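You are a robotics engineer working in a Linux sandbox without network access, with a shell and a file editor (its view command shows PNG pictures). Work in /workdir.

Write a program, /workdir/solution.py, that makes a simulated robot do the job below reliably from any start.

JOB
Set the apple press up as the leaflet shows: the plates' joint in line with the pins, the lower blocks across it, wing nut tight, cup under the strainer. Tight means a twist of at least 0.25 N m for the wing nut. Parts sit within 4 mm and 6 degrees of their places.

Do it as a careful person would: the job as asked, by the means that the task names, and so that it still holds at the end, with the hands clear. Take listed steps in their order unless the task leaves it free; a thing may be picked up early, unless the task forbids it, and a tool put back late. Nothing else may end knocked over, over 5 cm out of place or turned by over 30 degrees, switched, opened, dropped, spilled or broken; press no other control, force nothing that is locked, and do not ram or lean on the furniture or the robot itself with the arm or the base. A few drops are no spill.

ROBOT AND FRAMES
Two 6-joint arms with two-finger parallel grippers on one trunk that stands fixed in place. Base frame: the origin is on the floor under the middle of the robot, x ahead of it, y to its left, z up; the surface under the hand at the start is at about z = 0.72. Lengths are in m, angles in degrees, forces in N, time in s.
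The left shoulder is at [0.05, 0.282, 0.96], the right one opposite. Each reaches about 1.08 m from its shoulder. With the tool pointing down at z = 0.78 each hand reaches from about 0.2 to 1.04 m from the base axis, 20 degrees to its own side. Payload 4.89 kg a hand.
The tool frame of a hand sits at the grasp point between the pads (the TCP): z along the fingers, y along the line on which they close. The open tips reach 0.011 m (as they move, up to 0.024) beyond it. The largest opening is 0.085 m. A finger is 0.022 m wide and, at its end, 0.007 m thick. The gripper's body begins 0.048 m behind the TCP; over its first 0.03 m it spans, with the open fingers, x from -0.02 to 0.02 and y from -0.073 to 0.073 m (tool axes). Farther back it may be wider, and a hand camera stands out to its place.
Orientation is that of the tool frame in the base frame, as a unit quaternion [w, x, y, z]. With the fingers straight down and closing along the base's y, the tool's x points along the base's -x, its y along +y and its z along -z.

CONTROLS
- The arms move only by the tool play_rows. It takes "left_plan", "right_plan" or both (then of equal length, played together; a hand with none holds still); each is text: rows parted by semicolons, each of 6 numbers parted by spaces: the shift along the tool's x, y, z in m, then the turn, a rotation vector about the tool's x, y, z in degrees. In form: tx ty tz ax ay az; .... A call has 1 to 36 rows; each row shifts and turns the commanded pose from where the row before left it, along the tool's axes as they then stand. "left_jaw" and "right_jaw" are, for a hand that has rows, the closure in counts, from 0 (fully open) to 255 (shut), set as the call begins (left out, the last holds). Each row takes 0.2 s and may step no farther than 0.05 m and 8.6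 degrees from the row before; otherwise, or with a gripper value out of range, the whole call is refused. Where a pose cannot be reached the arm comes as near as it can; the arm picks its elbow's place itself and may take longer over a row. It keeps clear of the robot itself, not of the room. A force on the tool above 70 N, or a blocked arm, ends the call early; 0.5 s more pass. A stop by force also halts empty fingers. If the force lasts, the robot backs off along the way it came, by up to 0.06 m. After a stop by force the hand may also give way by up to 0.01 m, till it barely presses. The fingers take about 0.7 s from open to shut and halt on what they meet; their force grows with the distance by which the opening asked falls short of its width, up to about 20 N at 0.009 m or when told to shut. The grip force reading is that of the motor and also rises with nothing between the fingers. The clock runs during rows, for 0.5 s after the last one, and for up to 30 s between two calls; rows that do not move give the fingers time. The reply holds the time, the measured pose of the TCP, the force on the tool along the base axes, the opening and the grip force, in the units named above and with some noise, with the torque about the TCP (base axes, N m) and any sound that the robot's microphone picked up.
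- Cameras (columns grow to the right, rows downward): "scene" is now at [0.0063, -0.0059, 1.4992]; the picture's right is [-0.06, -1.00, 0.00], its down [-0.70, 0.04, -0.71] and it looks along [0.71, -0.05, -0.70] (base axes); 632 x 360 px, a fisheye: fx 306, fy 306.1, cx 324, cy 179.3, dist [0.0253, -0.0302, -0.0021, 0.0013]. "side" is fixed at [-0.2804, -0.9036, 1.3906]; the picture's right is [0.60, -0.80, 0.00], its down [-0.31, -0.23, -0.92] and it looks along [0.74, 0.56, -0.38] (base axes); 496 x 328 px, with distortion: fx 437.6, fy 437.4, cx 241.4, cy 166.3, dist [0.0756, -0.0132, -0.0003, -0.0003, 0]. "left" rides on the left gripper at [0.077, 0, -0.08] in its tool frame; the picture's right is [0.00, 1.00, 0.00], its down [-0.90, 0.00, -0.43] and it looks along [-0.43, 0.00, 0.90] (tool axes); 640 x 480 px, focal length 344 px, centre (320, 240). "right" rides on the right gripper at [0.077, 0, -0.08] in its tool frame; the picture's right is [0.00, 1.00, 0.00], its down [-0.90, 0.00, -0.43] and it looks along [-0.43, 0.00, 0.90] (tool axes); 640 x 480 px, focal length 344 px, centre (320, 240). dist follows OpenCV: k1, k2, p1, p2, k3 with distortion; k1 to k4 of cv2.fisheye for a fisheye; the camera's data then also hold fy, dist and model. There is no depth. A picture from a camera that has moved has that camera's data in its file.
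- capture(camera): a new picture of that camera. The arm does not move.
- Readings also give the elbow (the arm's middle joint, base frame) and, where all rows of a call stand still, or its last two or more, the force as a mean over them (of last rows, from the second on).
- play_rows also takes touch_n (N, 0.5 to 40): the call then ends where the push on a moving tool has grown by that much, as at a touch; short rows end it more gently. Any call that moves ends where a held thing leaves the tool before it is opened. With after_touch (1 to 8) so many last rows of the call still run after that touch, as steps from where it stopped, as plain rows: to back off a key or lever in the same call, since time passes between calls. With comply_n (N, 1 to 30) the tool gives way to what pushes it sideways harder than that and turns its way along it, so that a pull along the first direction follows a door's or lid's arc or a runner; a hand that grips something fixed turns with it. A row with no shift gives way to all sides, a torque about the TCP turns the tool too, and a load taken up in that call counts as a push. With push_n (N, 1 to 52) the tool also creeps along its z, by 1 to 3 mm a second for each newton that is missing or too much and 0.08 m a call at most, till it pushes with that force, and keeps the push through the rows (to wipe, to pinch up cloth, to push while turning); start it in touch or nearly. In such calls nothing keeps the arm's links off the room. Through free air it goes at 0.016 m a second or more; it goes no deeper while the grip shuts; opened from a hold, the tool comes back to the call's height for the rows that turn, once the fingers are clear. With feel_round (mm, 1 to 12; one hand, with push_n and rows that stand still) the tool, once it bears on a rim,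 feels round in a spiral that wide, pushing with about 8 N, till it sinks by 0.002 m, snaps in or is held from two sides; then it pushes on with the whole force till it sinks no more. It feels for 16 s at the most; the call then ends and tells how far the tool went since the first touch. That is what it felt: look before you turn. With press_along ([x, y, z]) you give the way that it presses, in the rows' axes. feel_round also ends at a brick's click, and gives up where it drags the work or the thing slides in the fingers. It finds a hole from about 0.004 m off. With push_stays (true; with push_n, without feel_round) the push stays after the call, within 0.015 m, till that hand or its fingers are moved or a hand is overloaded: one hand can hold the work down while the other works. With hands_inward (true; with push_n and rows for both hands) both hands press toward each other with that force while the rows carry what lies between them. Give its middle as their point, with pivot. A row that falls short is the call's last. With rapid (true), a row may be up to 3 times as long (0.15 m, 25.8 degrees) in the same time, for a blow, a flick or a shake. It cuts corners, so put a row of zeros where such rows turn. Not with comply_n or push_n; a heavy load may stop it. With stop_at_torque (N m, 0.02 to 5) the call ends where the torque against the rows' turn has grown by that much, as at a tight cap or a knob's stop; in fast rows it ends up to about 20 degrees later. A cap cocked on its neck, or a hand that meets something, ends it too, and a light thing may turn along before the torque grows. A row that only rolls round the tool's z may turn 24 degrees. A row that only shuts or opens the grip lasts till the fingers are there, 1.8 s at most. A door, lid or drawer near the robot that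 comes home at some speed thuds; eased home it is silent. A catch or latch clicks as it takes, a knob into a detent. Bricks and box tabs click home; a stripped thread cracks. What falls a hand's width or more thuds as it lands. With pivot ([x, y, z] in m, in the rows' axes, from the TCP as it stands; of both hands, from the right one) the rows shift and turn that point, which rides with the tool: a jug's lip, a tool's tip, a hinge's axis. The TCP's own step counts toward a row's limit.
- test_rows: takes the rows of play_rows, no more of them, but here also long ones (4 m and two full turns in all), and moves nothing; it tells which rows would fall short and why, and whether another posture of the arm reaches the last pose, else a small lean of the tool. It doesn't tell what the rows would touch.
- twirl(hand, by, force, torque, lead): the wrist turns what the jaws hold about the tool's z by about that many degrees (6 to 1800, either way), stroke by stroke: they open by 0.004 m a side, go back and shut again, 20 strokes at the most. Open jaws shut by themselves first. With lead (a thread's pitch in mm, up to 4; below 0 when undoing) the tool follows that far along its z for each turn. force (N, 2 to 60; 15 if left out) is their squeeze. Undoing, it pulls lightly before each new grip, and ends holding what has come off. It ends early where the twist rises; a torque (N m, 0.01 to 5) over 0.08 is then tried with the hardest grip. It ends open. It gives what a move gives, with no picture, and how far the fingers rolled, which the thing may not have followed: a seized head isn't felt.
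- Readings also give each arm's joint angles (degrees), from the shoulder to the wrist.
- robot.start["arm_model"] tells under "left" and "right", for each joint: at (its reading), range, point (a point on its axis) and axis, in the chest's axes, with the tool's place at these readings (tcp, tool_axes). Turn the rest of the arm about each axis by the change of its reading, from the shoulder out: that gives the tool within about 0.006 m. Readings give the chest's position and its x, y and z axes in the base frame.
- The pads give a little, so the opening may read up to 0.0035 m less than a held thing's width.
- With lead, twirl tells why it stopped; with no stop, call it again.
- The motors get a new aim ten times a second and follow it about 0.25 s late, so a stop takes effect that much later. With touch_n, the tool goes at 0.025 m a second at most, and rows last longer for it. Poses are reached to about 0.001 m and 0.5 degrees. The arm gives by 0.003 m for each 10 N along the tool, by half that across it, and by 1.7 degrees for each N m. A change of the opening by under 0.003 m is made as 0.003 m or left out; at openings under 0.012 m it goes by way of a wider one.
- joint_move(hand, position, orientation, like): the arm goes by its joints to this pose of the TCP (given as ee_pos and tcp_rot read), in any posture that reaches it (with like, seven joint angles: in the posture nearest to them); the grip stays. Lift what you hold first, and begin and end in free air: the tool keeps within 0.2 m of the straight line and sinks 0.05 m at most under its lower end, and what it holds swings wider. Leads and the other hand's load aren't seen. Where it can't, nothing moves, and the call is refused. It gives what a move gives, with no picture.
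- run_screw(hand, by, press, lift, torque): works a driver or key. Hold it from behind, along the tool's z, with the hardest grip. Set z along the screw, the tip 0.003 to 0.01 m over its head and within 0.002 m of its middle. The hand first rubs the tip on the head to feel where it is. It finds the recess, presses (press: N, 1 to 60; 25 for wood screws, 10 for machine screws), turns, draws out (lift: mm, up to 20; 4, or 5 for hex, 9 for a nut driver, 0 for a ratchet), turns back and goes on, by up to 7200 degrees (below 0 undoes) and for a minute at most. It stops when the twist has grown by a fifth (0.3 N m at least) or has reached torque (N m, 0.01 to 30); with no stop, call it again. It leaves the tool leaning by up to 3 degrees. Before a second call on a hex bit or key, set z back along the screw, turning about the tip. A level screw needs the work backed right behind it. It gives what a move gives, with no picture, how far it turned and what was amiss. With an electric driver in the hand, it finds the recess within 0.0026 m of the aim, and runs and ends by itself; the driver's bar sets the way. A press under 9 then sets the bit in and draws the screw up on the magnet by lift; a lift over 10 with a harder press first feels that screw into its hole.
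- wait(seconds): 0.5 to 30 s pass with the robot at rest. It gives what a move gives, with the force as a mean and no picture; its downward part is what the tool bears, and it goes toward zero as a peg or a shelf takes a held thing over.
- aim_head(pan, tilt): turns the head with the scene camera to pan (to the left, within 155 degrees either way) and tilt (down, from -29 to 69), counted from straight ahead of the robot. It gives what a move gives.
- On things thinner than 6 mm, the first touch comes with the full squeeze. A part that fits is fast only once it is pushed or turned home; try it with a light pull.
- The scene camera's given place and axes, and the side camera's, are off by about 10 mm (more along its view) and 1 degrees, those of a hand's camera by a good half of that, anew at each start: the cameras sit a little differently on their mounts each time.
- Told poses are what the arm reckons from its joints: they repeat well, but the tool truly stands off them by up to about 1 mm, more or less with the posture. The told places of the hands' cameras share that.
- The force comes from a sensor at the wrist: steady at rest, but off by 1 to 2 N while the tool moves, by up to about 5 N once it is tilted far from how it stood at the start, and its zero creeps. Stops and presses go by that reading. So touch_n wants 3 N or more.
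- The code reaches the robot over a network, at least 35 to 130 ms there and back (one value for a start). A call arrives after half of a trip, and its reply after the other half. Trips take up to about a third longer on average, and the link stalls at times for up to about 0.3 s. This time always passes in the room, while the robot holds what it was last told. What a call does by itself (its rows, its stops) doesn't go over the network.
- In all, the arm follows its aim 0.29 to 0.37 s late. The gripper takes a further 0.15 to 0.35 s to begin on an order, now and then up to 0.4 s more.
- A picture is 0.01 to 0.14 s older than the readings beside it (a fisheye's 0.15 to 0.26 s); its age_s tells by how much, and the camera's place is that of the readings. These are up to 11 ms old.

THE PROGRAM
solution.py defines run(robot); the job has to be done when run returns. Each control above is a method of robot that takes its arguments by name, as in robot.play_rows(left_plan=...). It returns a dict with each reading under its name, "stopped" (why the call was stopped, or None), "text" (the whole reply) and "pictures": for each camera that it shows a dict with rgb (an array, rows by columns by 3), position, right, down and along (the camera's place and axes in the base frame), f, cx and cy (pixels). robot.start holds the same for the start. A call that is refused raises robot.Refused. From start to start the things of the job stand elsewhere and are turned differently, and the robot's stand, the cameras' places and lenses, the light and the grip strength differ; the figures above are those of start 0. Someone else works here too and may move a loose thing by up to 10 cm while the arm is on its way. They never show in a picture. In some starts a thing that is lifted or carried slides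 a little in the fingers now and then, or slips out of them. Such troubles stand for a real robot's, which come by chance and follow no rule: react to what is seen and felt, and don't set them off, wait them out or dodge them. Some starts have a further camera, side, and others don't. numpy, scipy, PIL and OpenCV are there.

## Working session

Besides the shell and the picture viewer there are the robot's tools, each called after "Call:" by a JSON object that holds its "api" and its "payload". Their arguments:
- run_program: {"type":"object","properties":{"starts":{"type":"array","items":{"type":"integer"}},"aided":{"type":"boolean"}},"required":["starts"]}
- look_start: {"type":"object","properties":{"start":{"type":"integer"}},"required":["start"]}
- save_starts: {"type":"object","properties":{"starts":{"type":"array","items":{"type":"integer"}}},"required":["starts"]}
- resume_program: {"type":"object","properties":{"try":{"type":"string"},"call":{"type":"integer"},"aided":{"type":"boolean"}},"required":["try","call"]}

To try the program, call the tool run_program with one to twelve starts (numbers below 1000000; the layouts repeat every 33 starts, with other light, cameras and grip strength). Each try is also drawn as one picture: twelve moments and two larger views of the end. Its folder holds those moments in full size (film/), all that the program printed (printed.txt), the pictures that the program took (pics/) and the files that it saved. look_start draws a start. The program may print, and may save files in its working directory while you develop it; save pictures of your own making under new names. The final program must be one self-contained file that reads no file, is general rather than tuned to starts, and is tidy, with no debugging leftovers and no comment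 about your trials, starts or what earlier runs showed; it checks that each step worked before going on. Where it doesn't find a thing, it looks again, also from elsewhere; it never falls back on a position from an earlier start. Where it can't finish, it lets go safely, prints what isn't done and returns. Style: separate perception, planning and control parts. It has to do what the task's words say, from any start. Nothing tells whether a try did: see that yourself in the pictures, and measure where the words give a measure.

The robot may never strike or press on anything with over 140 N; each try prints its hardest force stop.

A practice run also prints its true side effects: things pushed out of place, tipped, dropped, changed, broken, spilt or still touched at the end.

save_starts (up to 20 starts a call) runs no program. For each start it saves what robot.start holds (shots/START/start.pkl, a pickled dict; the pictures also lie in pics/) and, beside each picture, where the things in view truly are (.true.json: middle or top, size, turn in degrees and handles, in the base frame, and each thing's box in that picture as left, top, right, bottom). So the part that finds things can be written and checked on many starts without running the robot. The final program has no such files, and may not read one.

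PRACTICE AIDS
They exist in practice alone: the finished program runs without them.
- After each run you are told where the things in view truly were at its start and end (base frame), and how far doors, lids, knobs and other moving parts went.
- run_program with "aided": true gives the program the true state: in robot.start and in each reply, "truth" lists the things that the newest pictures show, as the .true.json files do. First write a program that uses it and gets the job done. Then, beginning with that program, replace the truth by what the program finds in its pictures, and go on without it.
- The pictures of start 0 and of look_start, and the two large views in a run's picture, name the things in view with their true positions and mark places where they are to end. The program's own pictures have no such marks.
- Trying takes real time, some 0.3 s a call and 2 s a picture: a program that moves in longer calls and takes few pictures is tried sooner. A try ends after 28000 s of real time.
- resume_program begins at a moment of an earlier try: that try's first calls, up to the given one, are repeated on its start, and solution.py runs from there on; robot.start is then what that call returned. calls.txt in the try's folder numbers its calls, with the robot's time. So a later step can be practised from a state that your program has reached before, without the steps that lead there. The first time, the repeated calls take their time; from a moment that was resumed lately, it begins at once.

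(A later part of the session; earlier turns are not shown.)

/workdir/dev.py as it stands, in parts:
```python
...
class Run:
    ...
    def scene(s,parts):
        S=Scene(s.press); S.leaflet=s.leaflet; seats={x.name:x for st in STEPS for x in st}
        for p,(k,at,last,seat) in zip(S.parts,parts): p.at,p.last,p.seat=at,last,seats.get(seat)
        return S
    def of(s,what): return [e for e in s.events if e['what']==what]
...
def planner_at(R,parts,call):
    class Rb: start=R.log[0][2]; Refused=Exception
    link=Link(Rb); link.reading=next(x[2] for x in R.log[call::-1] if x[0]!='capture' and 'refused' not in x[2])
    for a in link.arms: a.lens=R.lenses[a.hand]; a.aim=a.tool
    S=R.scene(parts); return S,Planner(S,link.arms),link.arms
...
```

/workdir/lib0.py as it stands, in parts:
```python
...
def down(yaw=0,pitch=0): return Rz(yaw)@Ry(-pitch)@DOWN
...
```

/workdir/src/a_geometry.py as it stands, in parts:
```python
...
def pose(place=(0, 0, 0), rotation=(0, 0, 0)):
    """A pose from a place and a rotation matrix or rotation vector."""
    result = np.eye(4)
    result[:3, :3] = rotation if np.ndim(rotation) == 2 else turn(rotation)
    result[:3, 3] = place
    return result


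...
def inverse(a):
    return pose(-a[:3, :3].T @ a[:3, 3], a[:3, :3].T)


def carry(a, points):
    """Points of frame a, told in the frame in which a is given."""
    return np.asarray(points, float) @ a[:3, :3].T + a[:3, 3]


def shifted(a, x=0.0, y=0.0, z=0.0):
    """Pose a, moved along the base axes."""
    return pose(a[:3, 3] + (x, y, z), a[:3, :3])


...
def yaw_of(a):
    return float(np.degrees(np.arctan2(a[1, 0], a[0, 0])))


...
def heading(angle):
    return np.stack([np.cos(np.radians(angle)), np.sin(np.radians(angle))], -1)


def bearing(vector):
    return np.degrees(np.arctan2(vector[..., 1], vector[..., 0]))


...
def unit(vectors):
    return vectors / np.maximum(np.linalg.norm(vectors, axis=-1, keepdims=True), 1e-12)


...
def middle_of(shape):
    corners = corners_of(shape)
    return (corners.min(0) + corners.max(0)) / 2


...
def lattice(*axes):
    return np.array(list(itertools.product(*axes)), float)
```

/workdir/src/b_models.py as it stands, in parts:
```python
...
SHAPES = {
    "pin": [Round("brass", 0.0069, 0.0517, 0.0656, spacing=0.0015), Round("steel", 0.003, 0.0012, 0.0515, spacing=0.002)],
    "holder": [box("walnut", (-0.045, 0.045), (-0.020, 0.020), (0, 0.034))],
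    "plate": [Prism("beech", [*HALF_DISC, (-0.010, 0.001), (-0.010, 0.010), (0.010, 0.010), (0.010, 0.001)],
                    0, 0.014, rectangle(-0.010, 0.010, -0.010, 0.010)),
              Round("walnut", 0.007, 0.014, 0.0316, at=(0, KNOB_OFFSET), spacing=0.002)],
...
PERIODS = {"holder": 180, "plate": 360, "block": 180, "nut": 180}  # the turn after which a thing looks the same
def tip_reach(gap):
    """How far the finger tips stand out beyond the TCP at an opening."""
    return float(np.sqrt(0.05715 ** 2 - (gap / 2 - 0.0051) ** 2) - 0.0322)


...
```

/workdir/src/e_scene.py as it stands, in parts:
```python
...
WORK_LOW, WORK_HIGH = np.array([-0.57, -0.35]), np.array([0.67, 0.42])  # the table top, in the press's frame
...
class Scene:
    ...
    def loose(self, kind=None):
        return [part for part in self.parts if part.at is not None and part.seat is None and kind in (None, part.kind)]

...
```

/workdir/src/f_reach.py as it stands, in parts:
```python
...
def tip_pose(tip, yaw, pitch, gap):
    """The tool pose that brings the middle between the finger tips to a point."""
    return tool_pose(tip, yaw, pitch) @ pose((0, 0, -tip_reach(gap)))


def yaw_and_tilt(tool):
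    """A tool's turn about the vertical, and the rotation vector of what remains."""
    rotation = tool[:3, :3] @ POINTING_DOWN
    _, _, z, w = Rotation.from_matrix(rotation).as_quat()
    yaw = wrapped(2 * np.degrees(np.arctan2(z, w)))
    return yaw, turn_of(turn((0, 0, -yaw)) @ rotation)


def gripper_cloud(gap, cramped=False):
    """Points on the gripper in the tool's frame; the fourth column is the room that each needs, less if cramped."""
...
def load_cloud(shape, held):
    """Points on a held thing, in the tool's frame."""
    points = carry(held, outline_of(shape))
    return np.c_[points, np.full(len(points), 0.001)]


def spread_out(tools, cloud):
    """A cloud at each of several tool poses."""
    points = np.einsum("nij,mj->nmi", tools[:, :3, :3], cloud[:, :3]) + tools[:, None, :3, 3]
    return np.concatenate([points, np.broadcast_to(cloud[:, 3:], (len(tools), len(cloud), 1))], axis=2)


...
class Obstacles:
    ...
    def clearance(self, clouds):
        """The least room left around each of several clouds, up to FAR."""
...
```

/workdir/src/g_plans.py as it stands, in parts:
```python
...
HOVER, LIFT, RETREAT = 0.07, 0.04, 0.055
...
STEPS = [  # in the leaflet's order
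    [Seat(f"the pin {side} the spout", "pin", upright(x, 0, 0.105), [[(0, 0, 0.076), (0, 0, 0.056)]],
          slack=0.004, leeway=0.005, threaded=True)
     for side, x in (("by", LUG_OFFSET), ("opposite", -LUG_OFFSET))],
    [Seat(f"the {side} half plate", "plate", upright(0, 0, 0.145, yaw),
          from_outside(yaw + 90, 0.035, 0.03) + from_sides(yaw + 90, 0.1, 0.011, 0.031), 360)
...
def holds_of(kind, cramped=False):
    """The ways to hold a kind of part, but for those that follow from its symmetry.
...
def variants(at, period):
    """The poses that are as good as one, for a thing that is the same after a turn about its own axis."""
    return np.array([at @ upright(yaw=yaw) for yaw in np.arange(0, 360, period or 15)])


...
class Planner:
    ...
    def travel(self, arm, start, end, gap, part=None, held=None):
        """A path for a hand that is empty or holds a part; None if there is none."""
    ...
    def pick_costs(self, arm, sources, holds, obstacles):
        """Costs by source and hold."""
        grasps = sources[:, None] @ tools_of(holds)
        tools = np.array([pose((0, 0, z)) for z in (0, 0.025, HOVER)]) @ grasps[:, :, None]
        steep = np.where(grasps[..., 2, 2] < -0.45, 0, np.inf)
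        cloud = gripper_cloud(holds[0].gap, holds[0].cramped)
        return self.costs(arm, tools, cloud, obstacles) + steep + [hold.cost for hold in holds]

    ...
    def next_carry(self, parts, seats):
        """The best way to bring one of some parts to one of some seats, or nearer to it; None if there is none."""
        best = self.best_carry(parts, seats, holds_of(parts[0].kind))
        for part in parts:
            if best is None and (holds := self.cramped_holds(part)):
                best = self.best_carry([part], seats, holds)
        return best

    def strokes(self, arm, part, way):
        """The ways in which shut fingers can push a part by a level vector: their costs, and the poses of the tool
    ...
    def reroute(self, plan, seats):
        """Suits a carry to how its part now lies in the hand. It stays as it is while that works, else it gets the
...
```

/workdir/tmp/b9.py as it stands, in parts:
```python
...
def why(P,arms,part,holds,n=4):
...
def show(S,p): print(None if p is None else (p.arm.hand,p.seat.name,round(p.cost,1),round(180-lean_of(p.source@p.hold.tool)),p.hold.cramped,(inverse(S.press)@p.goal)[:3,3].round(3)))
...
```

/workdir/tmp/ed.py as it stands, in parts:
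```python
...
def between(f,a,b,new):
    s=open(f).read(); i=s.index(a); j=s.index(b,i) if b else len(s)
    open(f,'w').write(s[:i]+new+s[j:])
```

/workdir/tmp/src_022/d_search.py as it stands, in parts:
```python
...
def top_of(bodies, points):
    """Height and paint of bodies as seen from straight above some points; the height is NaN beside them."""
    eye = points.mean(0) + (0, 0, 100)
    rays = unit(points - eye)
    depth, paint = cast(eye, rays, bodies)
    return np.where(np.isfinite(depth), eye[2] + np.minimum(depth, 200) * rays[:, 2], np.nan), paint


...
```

```bash
cd /workdir && cat recorder.py; cat tmp/b9.py; cat tmp/ed.py; cat dev.py
```

```text
# ---- development recorder ----
import pickle as _pickle, time as _time, traceback as _tb, builtins as _bi
class _Recorder:
    def __init__(s, robot):
        s.robot, s.start, s.Refused, s.log, s.truth = robot, robot.start, robot.Refused, [], None
        s.keep('start', {}, robot.start)
    def keep(s, name, args, reply):
        r = dict(reply)
        r['pictures'] = {c: {**p, 'rgb': cv2.imencode('.png', p['rgb'], [cv2.IMWRITE_PNG_COMPRESSION, 1])[1]} for c, p in (reply.get('pictures') or {}).items()}
        s.log.append((name, args, r))
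    def __getattr__(s, name):
        def call(**args):
            if len(s.log) > _LIMIT: raise RuntimeError('dev abort')
            try:
                reply = getattr(s.robot, name)(**args)
            except s.Refused as e:
                s.log.append((name, args, {'refused': str(e)})); raise
            s.keep(name, args, reply)
            return reply
        return call
_run, _LIMIT, _AGAIN = run, 900, 7
def run(robot):
    rec = _Recorder(robot); t0 = _time.time(); again = []; events = []; out = open('debug.txt', 'w'); G = globals(); state = {}
    def say(*a):
        _bi.print(f'[{len(rec.log)-1}]', *a, file=out, flush=True)
        if str(a[0])[:1].isupper(): _bi.print(f'[{len(rec.log)-1}]', *a)
        if str(a[0]).startswith('Trying'):
            again.append(1)
            if len(again) >= _AGAIN: raise RuntimeError('dev abort')
    G['print'] = say
    def parts(scene): return [(p.kind, p.at, p.last, p.seat and p.seat.name) for p in scene.parts]
    def wrap(owner, name, note):
        old = owner[name] if isinstance(owner, dict) else getattr(owner, name)
        def new(*a, **k):
            e = dict(what=name, call=len(rec.log) - 1, parts=parts(state['scene']) if 'scene' in state else None, **note(*a, **k)); events.append(e)
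            r = old(*a, **k)
            e['end'], e['after'] = len(rec.log) - 1, parts(state['scene']) if 'scene' in state else None
            if isinstance(r, (np.ndarray, bool)): e['result'] = r
            return r
        owner.__setitem__(name, new) if isinstance(owner, dict) else setattr(owner, name, new)
    look = Arm.look
    def indexed(self):
        view = look(self); view.index = len(rec.log) - 1; return view
    Arm.look = indexed
    wrap(Scout, 'take_stock', lambda self: state.update(scene=self.scene, arms=self.arms) or {})
    wrap(G, 'sight_held', lambda view, kind, held, contact, *a: dict(index=view.index, kind=kind, held=held, contact=contact))
    wrap(Fitter, 'take', lambda self, plan: dict(kind=plan.part.kind, hand=plan.arm.hand, source=plan.source, tool=plan.hold.tool, seat=plan.seat.name))
    wrap(Fitter, 'leave', lambda self, plan, held, *a: dict(kind=plan.part.kind, goal=plan.goal, held=held, stroke=plan.seat.stroke, seat=plan.seat.name))
    wrap(Scene, 'detect', lambda self, views, area, doubted=(), **k: dict(views=[v.index for v in views], area=(area.frame, area.size, area.cell), doubted=[self.parts.index(p) for p in doubted]))
    try:
        _run(rec)
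    except Exception as e:
        _bi.print(_tb.format_exc(), file=out); _bi.print('CRASH', repr(e))
    finally:
        _pickle.dump(rec.log, open('log.pkl', 'wb'))
        if 'scene' in state:
            _pickle.dump(dict(events=events, press=state['scene'].press, leaflet=state['scene'].leaflet,
                              lenses={a.hand: (a.lens.mount, a.lens.drift, a.lens.white) for a in state['arms']}), open('events.pkl', 'wb'))
        say('wall', round(_time.time() - t0), 'cpu', round(_time.process_time())); out.close()
import sys; sys.path.insert(0,'/workdir')
from dev import *
def why(P,arms,part,holds,n=4):
    S=P.scene; src=variants(part.at,PERIODS.get(part.kind,0))
    for arm in arms:
        ob=P.obstacles(arm,part); G=src[:,None]@tools_of(holds); cloud=gripper_cloud(holds[0].gap,True)
        T=np.array([pose((0,0,z)) for z in (0,.025,HOVER)])@G[:,:,None]; ok=np.isfinite(P.costs(arm,T))&(G[...,2,2]<-.45); res=[]
        for i,j in zip(*np.nonzero(ok)):
            room=ob.clearance(np.concatenate([spread_out(T[i,j],cloud),arm.kinematics.solve(T[i,j])[2]],1))
            res.append((room.min(),room,i,j))
        res.sort(key=lambda r:-r[0]); print(arm.hand,len(res))
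        for m,room,i,j in res[:n]:
            pts=np.concatenate([spread_out(T[i,j],cloud),arm.kinematics.solve(T[i,j])[2]],1); k=room.argmin()
            each=ob.clearance(pts[k][:,None]); w=each.argmin()
            print((room*1e3).round(1),'yaw',round(yaw_and_tilt(G[i,j])[0]),yaw_and_tilt(G[i,j])[1].round(),'worst',cloud[w].round(3) if w<len(cloud) else 'arm',carry(inverse(S.press),pts[k][w,:3]).round(3))
def show(S,p): print(None if p is None else (p.arm.hand,p.seat.name,round(p.cost,1),round(180-lean_of(p.source@p.hold.tool)),p.hold.cramped,(inverse(S.press)@p.goal)[:3,3].round(3)))
if __name__=='__main__':
    R=Run('022_start27'); e=R.of('take')[-1]
    S,P,arms=planner_at(R,R.of('detect')[-1]['after'],e['call'])
    for a in arms: a.aim=P.homes[a]
    pins=S.loose('pin'); pins[1].at,pins[1].seat=S.press@STEPS[0][1].at,STEPS[0][1]
    for _ in range(2):
        t=time.time(); p=P.next_carry(pins[:1],STEPS[0][:1]); show(S,p); print(time.time()-t)
        if p is None: why(P,arms,pins[0],holds_of('pin',True))
        if p is None or p.seat.final: break
        p.part.at=p.goal
    for seats in STEPS[:4]:
        for s in seats:
            c=S.loose(s.kind)
            if c and all(q.seat is not s for q in S.parts): c[0].at,c[0].seat=S.press@s.at,s
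    d=S.loose('disc')[0]; t=time.time(); r=P.shove(d); print(time.time()-t)
    if r:
        print(r[0].hand,[(inverse(S.press)@x@pose((0,0,tip_reach(0))))[:3,3].round(3) for x in r[1]],yaw_and_tilt(r[1][1]),(inverse(S.press)@r[2])[:3,3]); d.at=r[2]; show(S,P.next_carry([d],STEPS[4]))
def edit(f,*pairs):
    s=open(f).read()
    for a,b in pairs:
        assert s.count(a)==1,(f,a,s.count(a))
        s=s.replace(a,b)
    open(f,'w').write(s)
def between(f,a,b,new):
    s=open(f).read(); i=s.index(a); j=s.index(b,i) if b else len(s)
    open(f,'w').write(s[:i]+new+s[j:])
import numpy; numpy.set_printoptions(suppress=True,linewidth=200)
import glob,pickle,sys,json,time
exec(''.join(open(f).read() for f in sorted(glob.glob('/workdir/src/*.py'))))
def loadv(run,n,hand,mount=np.eye(4),white=None,gap=.0852):
    d=pickle.load(open(f'/workdir/runs/{run}/{n}.pkl','rb'))
    return View(d['pic'],Lens(mount,white),d.get('gap',gap))
def overlay(view,traces,sc=2,crop=None,g=.7):
    im=(255*(view.rgb/255.)**g).astype(np.uint8)[:,:,::-1]
    im=cv2.resize(im,None,fx=sc,fy=sc,interpolation=cv2.INTER_CUBIC)
    P=[]
    for t in traces:
        if t.view is not view or not len(t.points): continue
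        _,w=t.matches(np.zeros(len(t.points)),1.2)
        for p,ww,o in zip(t.pixels,w,t.outline):
            q=((p+.5)*sc-.5).round().astype(int); P.append(q)
            cv2.circle(im,tuple(map(int,q)),1,(0,255,0) if ww>.4 else ((255,0,255) if o else (255,255,0)),-1)
    if crop is not None and (P or len(crop)==4):
        c=(np.min(P,0)+np.max(P,0))//2 if len(crop)==2 else np.array(crop[2:])*sc
        x=int(np.clip(c[0]-crop[0]//2,0,im.shape[1]-crop[0])); y=int(np.clip(c[1]-crop[1]//2,0,im.shape[0]-crop[1]))
        im=im[y:y+crop[1],x:x+crop[0]]
    return im[::-1,::-1]
def grid(ims,cols,out,sc=1):
    ims=list(ims)
    while len(ims)%cols: ims.append(ims[0]*0)
    g=np.vstack([np.hstack(ims[i:i+cols]) for i in range(0,len(ims),cols)])
    if sc!=1:g=cv2.resize(g,None,fx=sc,fy=sc,interpolation=cv2.INTER_CUBIC if sc>1 else cv2.INTER_AREA)
    cv2.imwrite(out,g)
def edge_report(views,stage,x,context=(),span=5,bi=None):
    """per-edge offsets (mm) that would suit the pictures: (level, z)"""
    rows={}
    for v in views:
        cam,bodies=stage(x,v); im=v.image
        others=[b for b in v.fingers() if not any(b[0] is s for s,_ in bodies)]
        for k,b in enumerate(bodies):
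            if bi is not None and k not in bi: continue
            t=Trace(v,im,cam,b,[*bodies,*context,*others],span)
            if not len(t.points): continue
            M=inverse(cam)@b[1]
            for (si,ej) in set(map(tuple,t.source)):
                m=(t.source==(si,ej)).all(1); sol=b[0][si]; P=t.points
                if isinstance(sol,Round):
                    d1=np.c_[unit(P[:,:2]-sol.at),np.zeros(len(P))]; d2=np.tile([0,0,1.],(len(P),1)); 
                    lab=f'r={length(P[m][0,:2]-sol.at)*1e3:.1f} z={P[m][0,2]*1e3:.1f}' if ej<len(sol.rims) else 'flank'
                    key=(si,lab)
                else:
                    e=sol.rims[ej]; tg=e[1][0]
                    d1=np.tile([tg[1],-tg[0],0] if abs(tg[2])<.5 else [1,0,0.],(len(P),1)); d2=np.tile([0,0,1.] if abs(tg[2])<.5 else [0,1.,0],(len(P),1))
                    key=(si,f'{(e[0].mean(0)*1e3).round(1)}'+(' vert' if abs(tg[2])>.5 else ''))
                J=np.array([((v.pixels(carry(M,P+1e-3*d))-t.pixels)*t.normals).sum(1) for d in (d1,d2)]).T
                rows.setdefault(key,[]).append((J[m],t.steps[m],t.strengths[m]))
    for key in sorted(rows):
        J,S,W=(np.vstack(c) for c in zip(*rows[key])); d=np.zeros(2)
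        if len(J)<12: continue
        for w in np.geomspace(span/2,.7,12):
            L=W*np.exp(-.5*((S-(J@d)[:,None])/w)**2); b=L.argmax(1); i=np.arange(len(J)); wt=L[i,b]
            H=(J.T*wt)@J+np.eye(2)*.5; d=np.linalg.solve(H,(J.T*wt)@S[i,b])
        print(int(key[0]),key[1],'n',len(J),'d',d.round(2),'sd',np.sqrt(np.diag(np.linalg.inv(H))).round(2),'sup',wt.mean().round(2))
KIND={'basket pin':'pin','half plate':'plate','oak block':'block','iron pressure disc':'disc','brass washer':'washer','little strainer':'strainer','green enamel cup':'cup','wing nut':'nut','pin holder':'holder','leaflet':'leaflet'}
def true_pose(t):
    k=KIND[t['name']]; T=upright(*t['centre'][:2],t['foot_top_z'][0],t['yaw'])
    return k,(T@upright(0,-.0325) if k=='plate' else T)
def truth_of(s):
    T={}
    for f in glob.glob(f'/workdir/shots/{s}/pics/*.true.json'):
        for t in json.load(open(f))['things']: T[(t['name'],tuple(t['centre']))]=t
    return [true_pose(t) for t in T.values()]
def startv(s,h):
    d=pickle.load(open(f'/workdir/shots/{s}/start.pkl','rb')); return View(d['pictures'][h],Lens(),d.get(h+'_finger_gap'))
class Diverged(BaseException): pass
def load_log(run):
    d=sorted(glob.glob(f'/workdir/runs/{run}*'))[0]
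    return pickle.load(open(d+'/log.pkl','rb'))
def thaw(r):
    r=dict(r); r['pictures']={c:{**p,'rgb':cv2.imdecode(p['rgb'],1)} for c,p in r['pictures'].items()}; return r
class Replay:
    class Refused(Exception): pass
    def __init__(s,run,until=None):
        s.log=load_log(run); s.i=0; s.start=thaw(s.log[0][2]); s.until=until or len(s.log)
    def __getattr__(s,name):
        def call(**a):
            s.i+=1
            if s.i>=s.until: raise Diverged('end')
            n,args,r=s.log[s.i]
            if n!=name: raise Diverged(f'{s.i}: {name} instead of {n}')
            if 'refused' in r: raise s.Refused(r['refused'])
            return thaw(r)
        return call
def log_views(log,lenses=None):
    """(index, view, truth) of all hand pictures"""
    lenses=lenses or {h:Lens() for h in ('left','right','scene')}; last=log[0][2]; out=[]
    for i,(n,a,r) in enumerate(log):
        if n=='capture':
            h=a['camera']; v=View(thaw(r)['pictures'][h],lenses[h],last.get(h+'_finger_gap')); v.hand=h; v.index=i; v.truth=r.get('truth'); out.append(v)
        elif 'refused' not in r: last=r
    return out,lenses
class Fake:
    """a robot without a world, to try plans"""
    class Refused(Exception): pass
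    def __init__(s,st):
        s.start=pickle.load(open(f'/workdir/shots/{st}/start.pkl','rb')); s.r=dict(s.start); s.rows=0; s.calls=0
    def play_rows(s,**a):
        s.r=dict(s.r); s.calls+=1
        for h in ('left','right'):
            if h+'_plan' in a:
                T=pose(s.r[h+'_ee_pos'],Rotation.from_quat(np.roll(s.r[h+'_tcp_rot'],-1)).as_matrix())
                for row in a[h+'_plan'].split(';'):
                    v=np.array(row.split(),float); assert length(v[:3])<=.05 and length(v[3:])<=8.6; T=T@pose(v[:3],v[3:]); s.rows+=1
                s.r[h+'_ee_pos']=T[:3,3]; s.r[h+'_tcp_rot']=np.roll(Rotation.from_matrix(T[:3,:3]).as_quat(),1)
                if h+'_jaw' in a: s.r[h+'_finger_gap']=.085-a[h+'_jaw']*.000333
        return s.r
    def wait(s,**a): return s.r
    def capture(s,camera): return s.start
def true_parts(views):
    """latest truth of each thing over views"""
    T={}
    for v in views:
        for t in v.truth or []:
            if t['name'] in KIND: T[(t['name'],tuple(np.round(t['centre'],3)))]=t
    return [true_pose(t) for t in T.values()]
def err_of(kind,at,truth):
    c=[T for k,T in truth if k==kind]
    if not c: return None
    T=min(c,key=lambda T:length(T[:3,3]-at[:3,3]))
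    return np.r_[(at[:3,3]-T[:3,3])*1e3,wrapped(yaw_of(at)-yaw_of(T),PERIODS[kind]) if kind in PERIODS else 0]
def stock_offline(run,until=None):
    """redo take_stock's perception on the logged views"""
    L=load_log(run)[:until]; V,lenses=log_views(L); 
    _,press=find_press([View(thaw(L[0][2])['pictures']['scene'],lenses['scene'])]); sc=Scene(press)
    hands=list(dict.fromkeys(v.hand for v in V if v.hand!='scene')); views=[]
    for i,h in enumerate(hands):
        own=[v for v in V if v.hand==h]
        class A: lens=lenses[h]; hand=h
        class S: scene=sc
        p=Scout.calibrate(S,A,own)
        if i: lenses[h].drift=sc.press@inverse(p); print('drift',((p[:3,3]-sc.press[:3,3])*1e3).round(2),round(yaw_of(lenses[h].drift),2))
        else: sc.press=p
        views+=own
    return sc,views,[v for v in V if v.hand=='scene'],true_parts(V)
def crop_at(view,point,traces=(),half=40,sc=4):
    p=view.pixels(carry(inverse(view.camera),point))
    return overlay(view,traces,sc,(2*half*sc,2*half*sc,int(p[0]),int(p[1])))
def show_fit(views,kind,at,context=(),half=40,sc=4):
    out=[]
    for v in views:
        b=(SHAPES[kind],at); t=Trace(v,v.image,v.camera,b,[b,*context,*v.fingers()],2.5)
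        out.append(crop_at(v,carry(at,middle_of(SHAPES[kind])),[t],half,sc))
    return out
def calibrated_views(run):
    L=load_log(run)
    import io,contextlib
    n=int([l for l in open(sorted(glob.glob(f'/workdir/runs/{run}*'))[0]+'/printed.txt') if l.split()[1:2] in(['left'],['right'])][1].split()[0][1:-1])+1
    with contextlib.redirect_stdout(io.StringIO()): sc,views,ov,truth=stock_offline(run,n)
    V,_=log_views(L,{**{v.hand:v.lens for v in views},'scene':ov[0].lens})
    return sc,{v.index:v for v in V},L
class Run:
    def __init__(s,run):
        s.dir=sorted(glob.glob(f'/workdir/runs/{run}*'))[0]; s.name=s.dir.split('/')[-1]; s.log=pickle.load(open(s.dir+'/log.pkl','rb'))
        d=pickle.load(open(s.dir+'/events.pkl','rb')); s.events,s.press,s.leaflet=d['events'],d['press'],d['leaflet']
        s.lenses={h:Lens(*v) for h,v in d['lenses'].items()}; s.lenses['scene']=Lens()
    def view(s,i):
        n,a,r=s.log[i]; h=a['camera']; last=next(x[2] for x in s.log[i::-1] if x[0]!='capture' and 'refused' not in x[2])
        v=View(thaw(r)['pictures'][h],s.lenses[h],last.get(h+'_finger_gap')); v.hand,v.index,v.truth=h,i,r.get('truth'); return v
    def scene(s,parts):
        S=Scene(s.press); S.leaflet=s.leaflet; seats={x.name:x for st in STEPS for x in st}
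        for p,(k,at,last,seat) in zip(S.parts,parts): p.at,p.last,p.seat=at,last,seats.get(seat)
        return S
    def of(s,what): return [e for e in s.events if e['what']==what]
NAME={v:k for k,v in KIND.items()}
def true_near(view,kind,point):
    c=[t for t in view.truth or [] if t['name']==NAME[kind]]
    return min(c,key=lambda t:length(np.array(t['centre'])-point)) if c else None
def planner_at(R,parts,call):
    class Rb: start=R.log[0][2]; Refused=Exception
    link=Link(Rb); link.reading=next(x[2] for x in R.log[call::-1] if x[0]!='capture' and 'refused' not in x[2])
    for a in link.arms: a.lens=R.lenses[a.hand]; a.aim=a.tool
    S=R.scene(parts); return S,Planner(S,link.arms),link.arms
def load_items(name='items'):
    items=pickle.load(open(f'/workdir/tmp/{name}.pkl','rb')); seats={x.name:x for st in STEPS for x in st}
    for it in items:
        v=it['view']=View(it['pic'],Lens(*it['lens']),it['gap']); v.truth,v.hand=it['truth'],it['hand']
        S=it['scene']=Scene(it['press']); S.leaflet=it['leaflet']
        for p,(k,at,last,seat) in zip(S.parts,it['parts']): p.at,p.last,p.seat=at,last,seats.get(seat)
    return items
```

```bash
cd /workdir && cat > tmp/b10.py <<'EOF'
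import sys; sys.path.insert(0,'/workdir')
from dev import *
R=Run('022_start27'); e=R.of('take')[-1]
S,P,arms=planner_at(R,R.of('detect')[-1]['after'],e['call'])
for a in arms: a.aim=P.homes[a]
for seats in STEPS[:4]:
    for s in seats:
        c=S.loose(s.kind)
        if c and all(q.seat is not s for q in S.parts): c[0].at,c[0].seat=S.press@s.at,s
part=S.loose('disc')[0]
print('press',S.press[:3,3],yaw_of(S.press),'leaflet',(inverse(S.press)@S.leaflet)[:3,3],yaw_of(inverse(S.press)@S.leaflet))
for p in S.parts: print(p.kind, None if p.at is None else (inverse(S.press)@p.at)[:3,3].round(3))
holds, cloud = holds_of(part.kind), load_cloud(SHAPES[part.kind], np.eye(4))
obstacles = {arm: P.obstacles(arm, part) for arm in arms}
for distance, angle in lattice((0.035, 0.06,0.09), range(0, 360, 20)):
    way = np.array([*(distance * heading(angle)), 0])
    places = np.array([shifted(part.at, *(share * way + (0, 0, 0.003))) for share in np.linspace(0.2, 1.2, 6)])
    c=obstacles[arms[0]].clearance(spread_out(places, cloud)).min()
    if c<0: continue
    moved = shifted(part.at, *way)
    sources = variants(moved, 0)
    pick = [P.pick_costs(arm, sources, holds, obstacles[arm]).min() for arm in arms]
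    pickc = [P.pick_costs(arm, sources, holds_of('disc',True), obstacles[arm]).min() for arm in arms]
    print(distance,angle,round(c,4),np.round(pick,1),np.round(pickc,1),[len(P.strokes(a,part,way)) for a in arms])
EOF
python tmp/b10.py; ls runs/022_start27*
```

```text
press [ 0.83801345 -0.05517296  0.72072072] -90.05941542488104 leaflet [0.284 0.292 0.   ] -7.000000000000001
holder [-0.383 -0.087 -0.001]
pin [0.086 0.    0.105]
pin [-0.086 -0.     0.105]
plate [0.    0.    0.145]
plate [0.    0.    0.145]
block [0.033 0.    0.159]
block [-0.033  0.     0.159]
block [0.    0.033 0.181]
block [ 0.    -0.033  0.181]
disc [-0.037  0.186 -0.   ]
washer [-0.007 -0.157 -0.   ]
nut [ 0.422 -0.065  0.   ]
strainer [ 0.2   -0.184 -0.   ]
cup [ 0.451 -0.16  -0.   ]
0.035 0.0 0.012 [inf inf] [inf inf] [0, 0]
0.035 20.0 0.012 [inf inf] [inf inf] [0, 0]
0.035 40.0 0.012 [inf inf] [inf inf] [0, 0]
0.035 60.0 0.012 [inf inf] [3.9 inf] [0, 0]
0.035 80.0 0.012 [3.6 inf] [3.1 inf] [0, 0]
0.035 100.0 0.012 [4.6 inf] [2.8 inf] [0, 0]
0.035 120.0 0.012 [3.6 inf] [3.1 inf] [0, 0]
0.035 140.0 0.003 [inf inf] [4.1 inf] [0, 0]
0.035 220.0 0.0031 [inf inf] [inf inf] [0, 0]
0.035 240.0 0.012 [inf inf] [inf inf] [2, 0]
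0.035 260.0 0.012 [inf inf] [inf inf] [4, 0]
0.035 280.0 0.012 [inf inf] [inf inf] [2, 0]
0.035 300.0 0.012 [inf inf] [inf inf] [4, 0]
0.035 320.0 0.012 [inf inf] [inf inf] [4, 0]
0.035 340.0 0.012 [inf inf] [inf inf] [0, 0]
0.06 0.0 0.012 [inf inf] [inf inf] [0, 0]
0.06 20.0 0.012 [inf inf] [inf inf] [0, 0]
0.06 40.0 0.012 [inf inf] [inf inf] [0, 0]
0.06 60.0 0.012 [4.6 inf] [3.9 inf] [0, 0]
0.06 80.0 0.012 [2.4 inf] [2.2 inf] [0, 0]
0.06 100.0 0.012 [1.8 inf] [1.6 inf] [0, 0]
0.06 260.0 0.0089 [inf inf] [inf 5.8] [0, 0]
0.06 320.0 0.0051 [inf inf] [inf inf] [0, 0]
0.06 340.0 0.012 [inf inf] [inf inf] [0, 0]
0.09 0.0 0.012 [inf inf] [inf inf] [0, 0]
0.09 20.0 0.012 [inf inf] [inf inf] [0, 0]
0.09 40.0 0.012 [inf inf] [inf inf] [0, 0]
0.09 60.0 0.012 [inf inf] [5.8 inf] [0, 0]
0.09 80.0 0.012 [ 2. inf] [1.9 inf] [0, 0]
0.09 100.0 0.012 [1.1 inf] [1.1 inf] [0, 0]
0.09 260.0 0.0073 [inf 4.5] [inf 2.8] [0, 0]
0.09 340.0 0.012 [inf inf] [inf inf] [0, 0]
calls.txt
debug.txt
events.pkl
film
film.png
log.pkl
pics
printed.txt
solution.py
```

```bash
cd /workdir && cat > tmp/b11.py <<'EOF'
import sys; sys.path.insert(0,'/workdir'); sys.path.insert(0,'/workdir/tmp')
from b9 import *
R=Run('022_start27'); e=R.of('take')[-1]
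S,P,arms=planner_at(R,R.of('detect')[-1]['after'],e['call'])
for a in arms: a.aim=P.homes[a]
for seats in STEPS[:4]:
    for s in seats:
        c=S.loose(s.kind)
        if c and all(q.seat is not s for q in S.parts): c[0].at,c[0].seat=S.press@s.at,s
part=S.loose('disc')[0]
why(P,arms,part,holds_of('disc',True),8)
print(R.log[0][2]['arm_model']['left'])
EOF
python tmp/b11.py; ls runs/022_start27*/film
```

```text
left 86
[-3.9 -4.9  4.2] yaw 135 [ 0. 60. -0.] worst [ 0.     0.067 -0.09   0.002] [-0.053  0.074  0.099]
[-4.4 -4.9  4.2] yaw 140 [ 0. 60. -0.] worst [ 0.     0.067 -0.09   0.002] [-0.044  0.073  0.099]
[-6.5 -4.9  5.4] yaw 130 [ 0. 60. -0.] worst arm [-0.35  -0.038  0.085]
[-4.1 -6.6 11.9] yaw -50 [ -0. -54.  -0.] worst [ 0.017 -0.067 -0.09   0.002] [-0.066  0.074  0.097]
[-4.1 -6.6 11.9] yaw 130 [ 0. 54.  0.] worst [-0.017  0.067 -0.09   0.002] [-0.066  0.074  0.097]
[-4.1 -6.6 10.6] yaw -45 [ -0. -54.   0.] worst [ 0.017 -0.067 -0.09   0.002] [-0.056  0.072  0.097]
[-4.1 -6.6 10.6] yaw 135 [ 0. 54. -0.] worst [-0.017  0.067 -0.09   0.002] [-0.056  0.072  0.097]
[-4.1 -6.6  5.6] yaw -40 [ -0. -54.  -0.] worst [ 0.017 -0.067 -0.09   0.002] [-0.046  0.071  0.097]
right 166
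[-28.7 -29.3 -14.8] yaw 55 [  0. -48.   0.] worst arm [ 0.13  -0.001  0.161]
[-28.7 -29.3 -14.8] yaw -125 [-0. 48.  0.] worst arm [ 0.13  -0.001  0.161]
[-29.7 -29.5 -16.6] yaw 55 [  0. -48.   0.] worst arm [ 0.13  -0.001  0.134]
[-29.7 -29.5 -16.6] yaw -125 [-0. 48.  0.] worst arm [ 0.13  -0.001  0.134]
[-34.7 -37.2 -22.8] yaw 50 [  0. -48.   0.] worst arm [ 0.12  -0.011  0.157]
[-34.7 -37.2 -22.8] yaw -130 [-0. 48. -0.] worst arm [ 0.12  -0.011  0.157]
[-34.9 -37.2 -24.8] yaw 50 [  0. -48.   0.] worst arm [ 0.12  -0.011  0.155]
[-34.9 -37.2 -24.8] yaw -130 [-0. 48. -0.] worst arm [ 0.12  -0.011  0.155]
{'at': [25.58, 3.33, 0.0, 87.54, 90.79, 89.87, 25.55], 'range': [[-170.0, 170.0], [-95.0, 112.0], [0.0, 0.0], [2.0, 164.0], [-66.0, 273.0], [-170.0, 170.0], [-175.0, 175.0]], 'point': [[0.06, 0.42, 0.0], [0.0004, 0.2955, 0.0], [0.0004, 0.2955, 0.0], [0.0792, 0.403, 0.4243], [0.4328, 0.2338, 0.4184], [0.3779, 0.1192, 0.4184], [0.4679, 0.0759, 0.3182]], 'axis': [[0.0, 0.0, -1.0], [0.4318, 0.902, 0.0], [0.0, 0.0, 0.0], [0.4318, 0.902, 0.0], [-0.4318, -0.902, 0.0], [0.902, -0.4318, -0.0013], [0.0022, 0.0015, 1.0]], 'slides': [False, False, False, False, False, False, False], 'tcp': [0.4676, 0.0757, 0.1762], 'tool_axes': [[-1.0, 0.0005, 0.0022], [0.0005, 1.0, -0.0015], [-0.0022, -0.0015, -1.0]]}
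00_0s.png
01_12s.png
02_25s.png
03_38s.png
04_60s.png
05_75s.png
06_102s.png
07_114s.png
08_138s.png
09_173s.png
10_218s.png
11_239s.png
```

Call:
{"api": "look_start", "payload": {"start": 27}}

```text
time_s: 0.0
left_ee_pos: [0.4674, 0.0757, 1.1361]
left_tcp_rot: [-0.001, 0.0, 1.0, -0.001]
left_force: [0.0, 0.0, 0.0]
left_wrist_torque: [0.0, 0.0, 0.0]
left_finger_gap: 0.0853
left_grip_force: 0.1
left_joint angles: [25.6, 3.3, 0.0, 87.5, 90.8, 89.9, 25.6]
left_elbow: [0.079, 0.4027, 1.3839]
right_ee_pos: [0.6058, -0.3196, 1.1105]
right_tcp_rot: [0.0, 0.0, 1.0, 0.0]
right_force: [0.0, 0.0, 0.0]
right_wrist_torque: [0.0, 0.0, 0.0]
right_finger_gap: 0.0853
right_grip_force: 0.1
right_joint angles: [-3.5, 6.4, 0.0, 87.9, 94.4, 90.0, -3.5]
right_elbow: [0.1081, -0.4162, 1.382]
chest position: [-0.0, 0.0, 0.9599]
chest axes: [[1.0, -0.0002, 0.0], [0.0002, 1.0, 0.0], [0.0, 0.0, 1.0]]
head pan, tilt: [-6.2, 43.5]
pictures: runs/023_start27/pics/000_scene.png, runs/023_start27/pics/000_right.png, runs/023_start27/pics/000_left.png, runs/023_start27/pics/000_side.png
```

View /workdir/runs/023_start27/pics/000_scene.png

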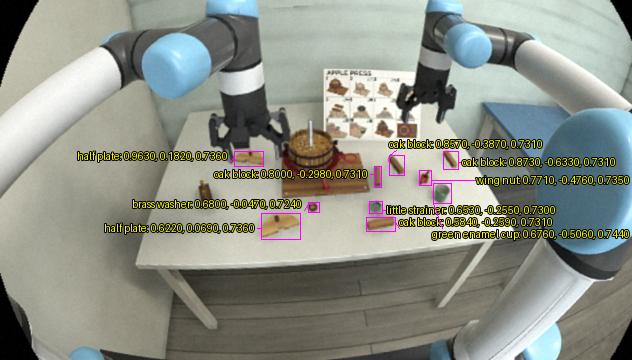

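View /workdir/runs/023_start27/pics/000_side.png

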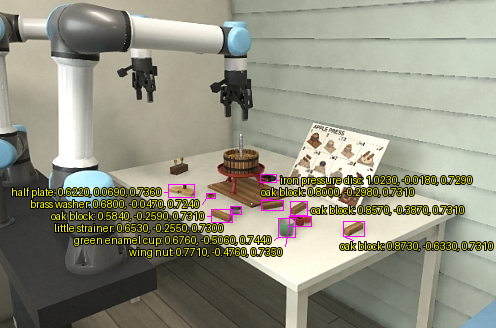

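```bash
cd /workdir && cat > tmp/ed_drag.py <<'EOF'
import sys; sys.path.insert(0,'/workdir/tmp')
from ed import *
between('src/g_plans.py','    def strokes(self, arm, part, way):','    def reroute(','''    def strokes(self, arm, part, way):
        """The ways in which shut fingers can drag a part by a level vector: their costs, and where they set down."""
        spots = carry(part.at, middle_of(SHAPES[part.kind])) + np.outer((0, 0.013, 0.033), unit(way))
        spots[:, 2] = top_of([part.body], spots)[0]
        out = bearing(spots[0] - arm.kinematics.base)
        tools = [tip_pose(spot + (*(0.01 * np.cos(np.radians(pitch)) * heading(out + yaw) * np.sign(pitch)),
                                  0.003 + 0.011 * np.sin(np.radians(abs(pitch)))), out + yaw, pitch, 0)
                 for spot in spots[np.isfinite(spots[:, 2])]
                 for yaw, pitch in lattice(range(-180, 180, 15), (-50, -35, 0, 20, 35, 50))]
        offsets = [(0, 0, HOVER), (0, 0, 0.03), (0, 0, 0), way / 2, way, way + (0, 0, 0.03), way + (0, 0, HOVER)]
        paths = np.array([[shifted(tool, *offset) for offset in offsets] for tool in tools]).reshape(-1, len(offsets), 4, 4)
        costs = self.costs(arm, paths, gripper_cloud(0), self.obstacles(arm, part)) if tools else []
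        return [(cost + 3 * (1 + tool[2, 2]), tool) for cost, tool in zip(costs, tools) if np.isfinite(cost)]

    def drag(self, part):
        """How to drag a part to where a hand can take it: an arm, where it sets down, and a level vector; or None."""
        holds, cloud = holds_of(part.kind, cramped=part.kind == "pin"), load_cloud(SHAPES[part.kind], np.eye(4))
        obstacles, found = {arm: self.obstacles(arm, part) for arm in self.arms}, []
        for distance, angle in lattice((0.04, 0.08), range(0, 360, 20)):
            way = np.array([*(distance * heading(angle)), 0])
            places = np.array([shifted(part.at, *(share * way + (0, 0, 0.003))) for share in np.linspace(0.2, 1.2, 6)])
            level = carry(inverse(self.scene.press), places[-1, :3, 3])[:2]
            inland = np.minimum(level - WORK_LOW, WORK_HIGH - level).min() > 0.1
            if inland and obstacles[self.arms[0]].clearance(spread_out(places, cloud)).min() > 0:
                sources = variants(shifted(part.at, *way), PERIODS.get(part.kind, 0))
                pick = min(self.pick_costs(arm, sources, holds, obstacles[arm]).min() for arm in self.arms)
                found += [(cost + pick, arm, tool, way) for arm in self.arms if np.isfinite(pick)
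                          for cost, tool in self.strokes(arm, part, way)]
        found.sort(key=lambda option: option[0])
        return next(((arm, tool, way) for _, arm, tool, way in found[:30]
                     if self.travel(arm, arm.aim, shifted(tool, z=HOVER), 0) is not None), None)

''')
between('tmp/b9.py',"    d=S.loose('disc')[0]",None,'''    d=S.loose('disc')[0]; t=time.time(); r=P.drag(d); print(time.time()-t)
    if r:
        print(r[0].hand,(inverse(d.at)@r[1]@pose((0,0,tip_reach(0))))[:3,3].round(3),yaw_and_tilt(r[1]),r[2]); d.at=shifted(d.at,*r[2]); show(S,P.next_carry([d],STEPS[4]))
''')
EOF
python tmp/ed_drag.py && python tmp/b9.py
```

```text
('left', 'the pin on a free spot', np.float64(4.3), 17, True, array([ 0.022, -0.27 ,  0.003]))
3.8845598697662354
('right', 'the pin by the spout', np.float64(3.0), 43, False, array([0.086, 0.   , 0.105]))
1.2399861812591553
1.0652883052825928
left [-0.027 -0.002  0.017] (np.float64(125.56185834017924), array([-0., 50.,  0.])) [-0.01389185  0.07878462  0.        ]
('left', 'the pressure disc', np.float64(1.8), 30, False, array([0.   , 0.   , 0.203]))
```

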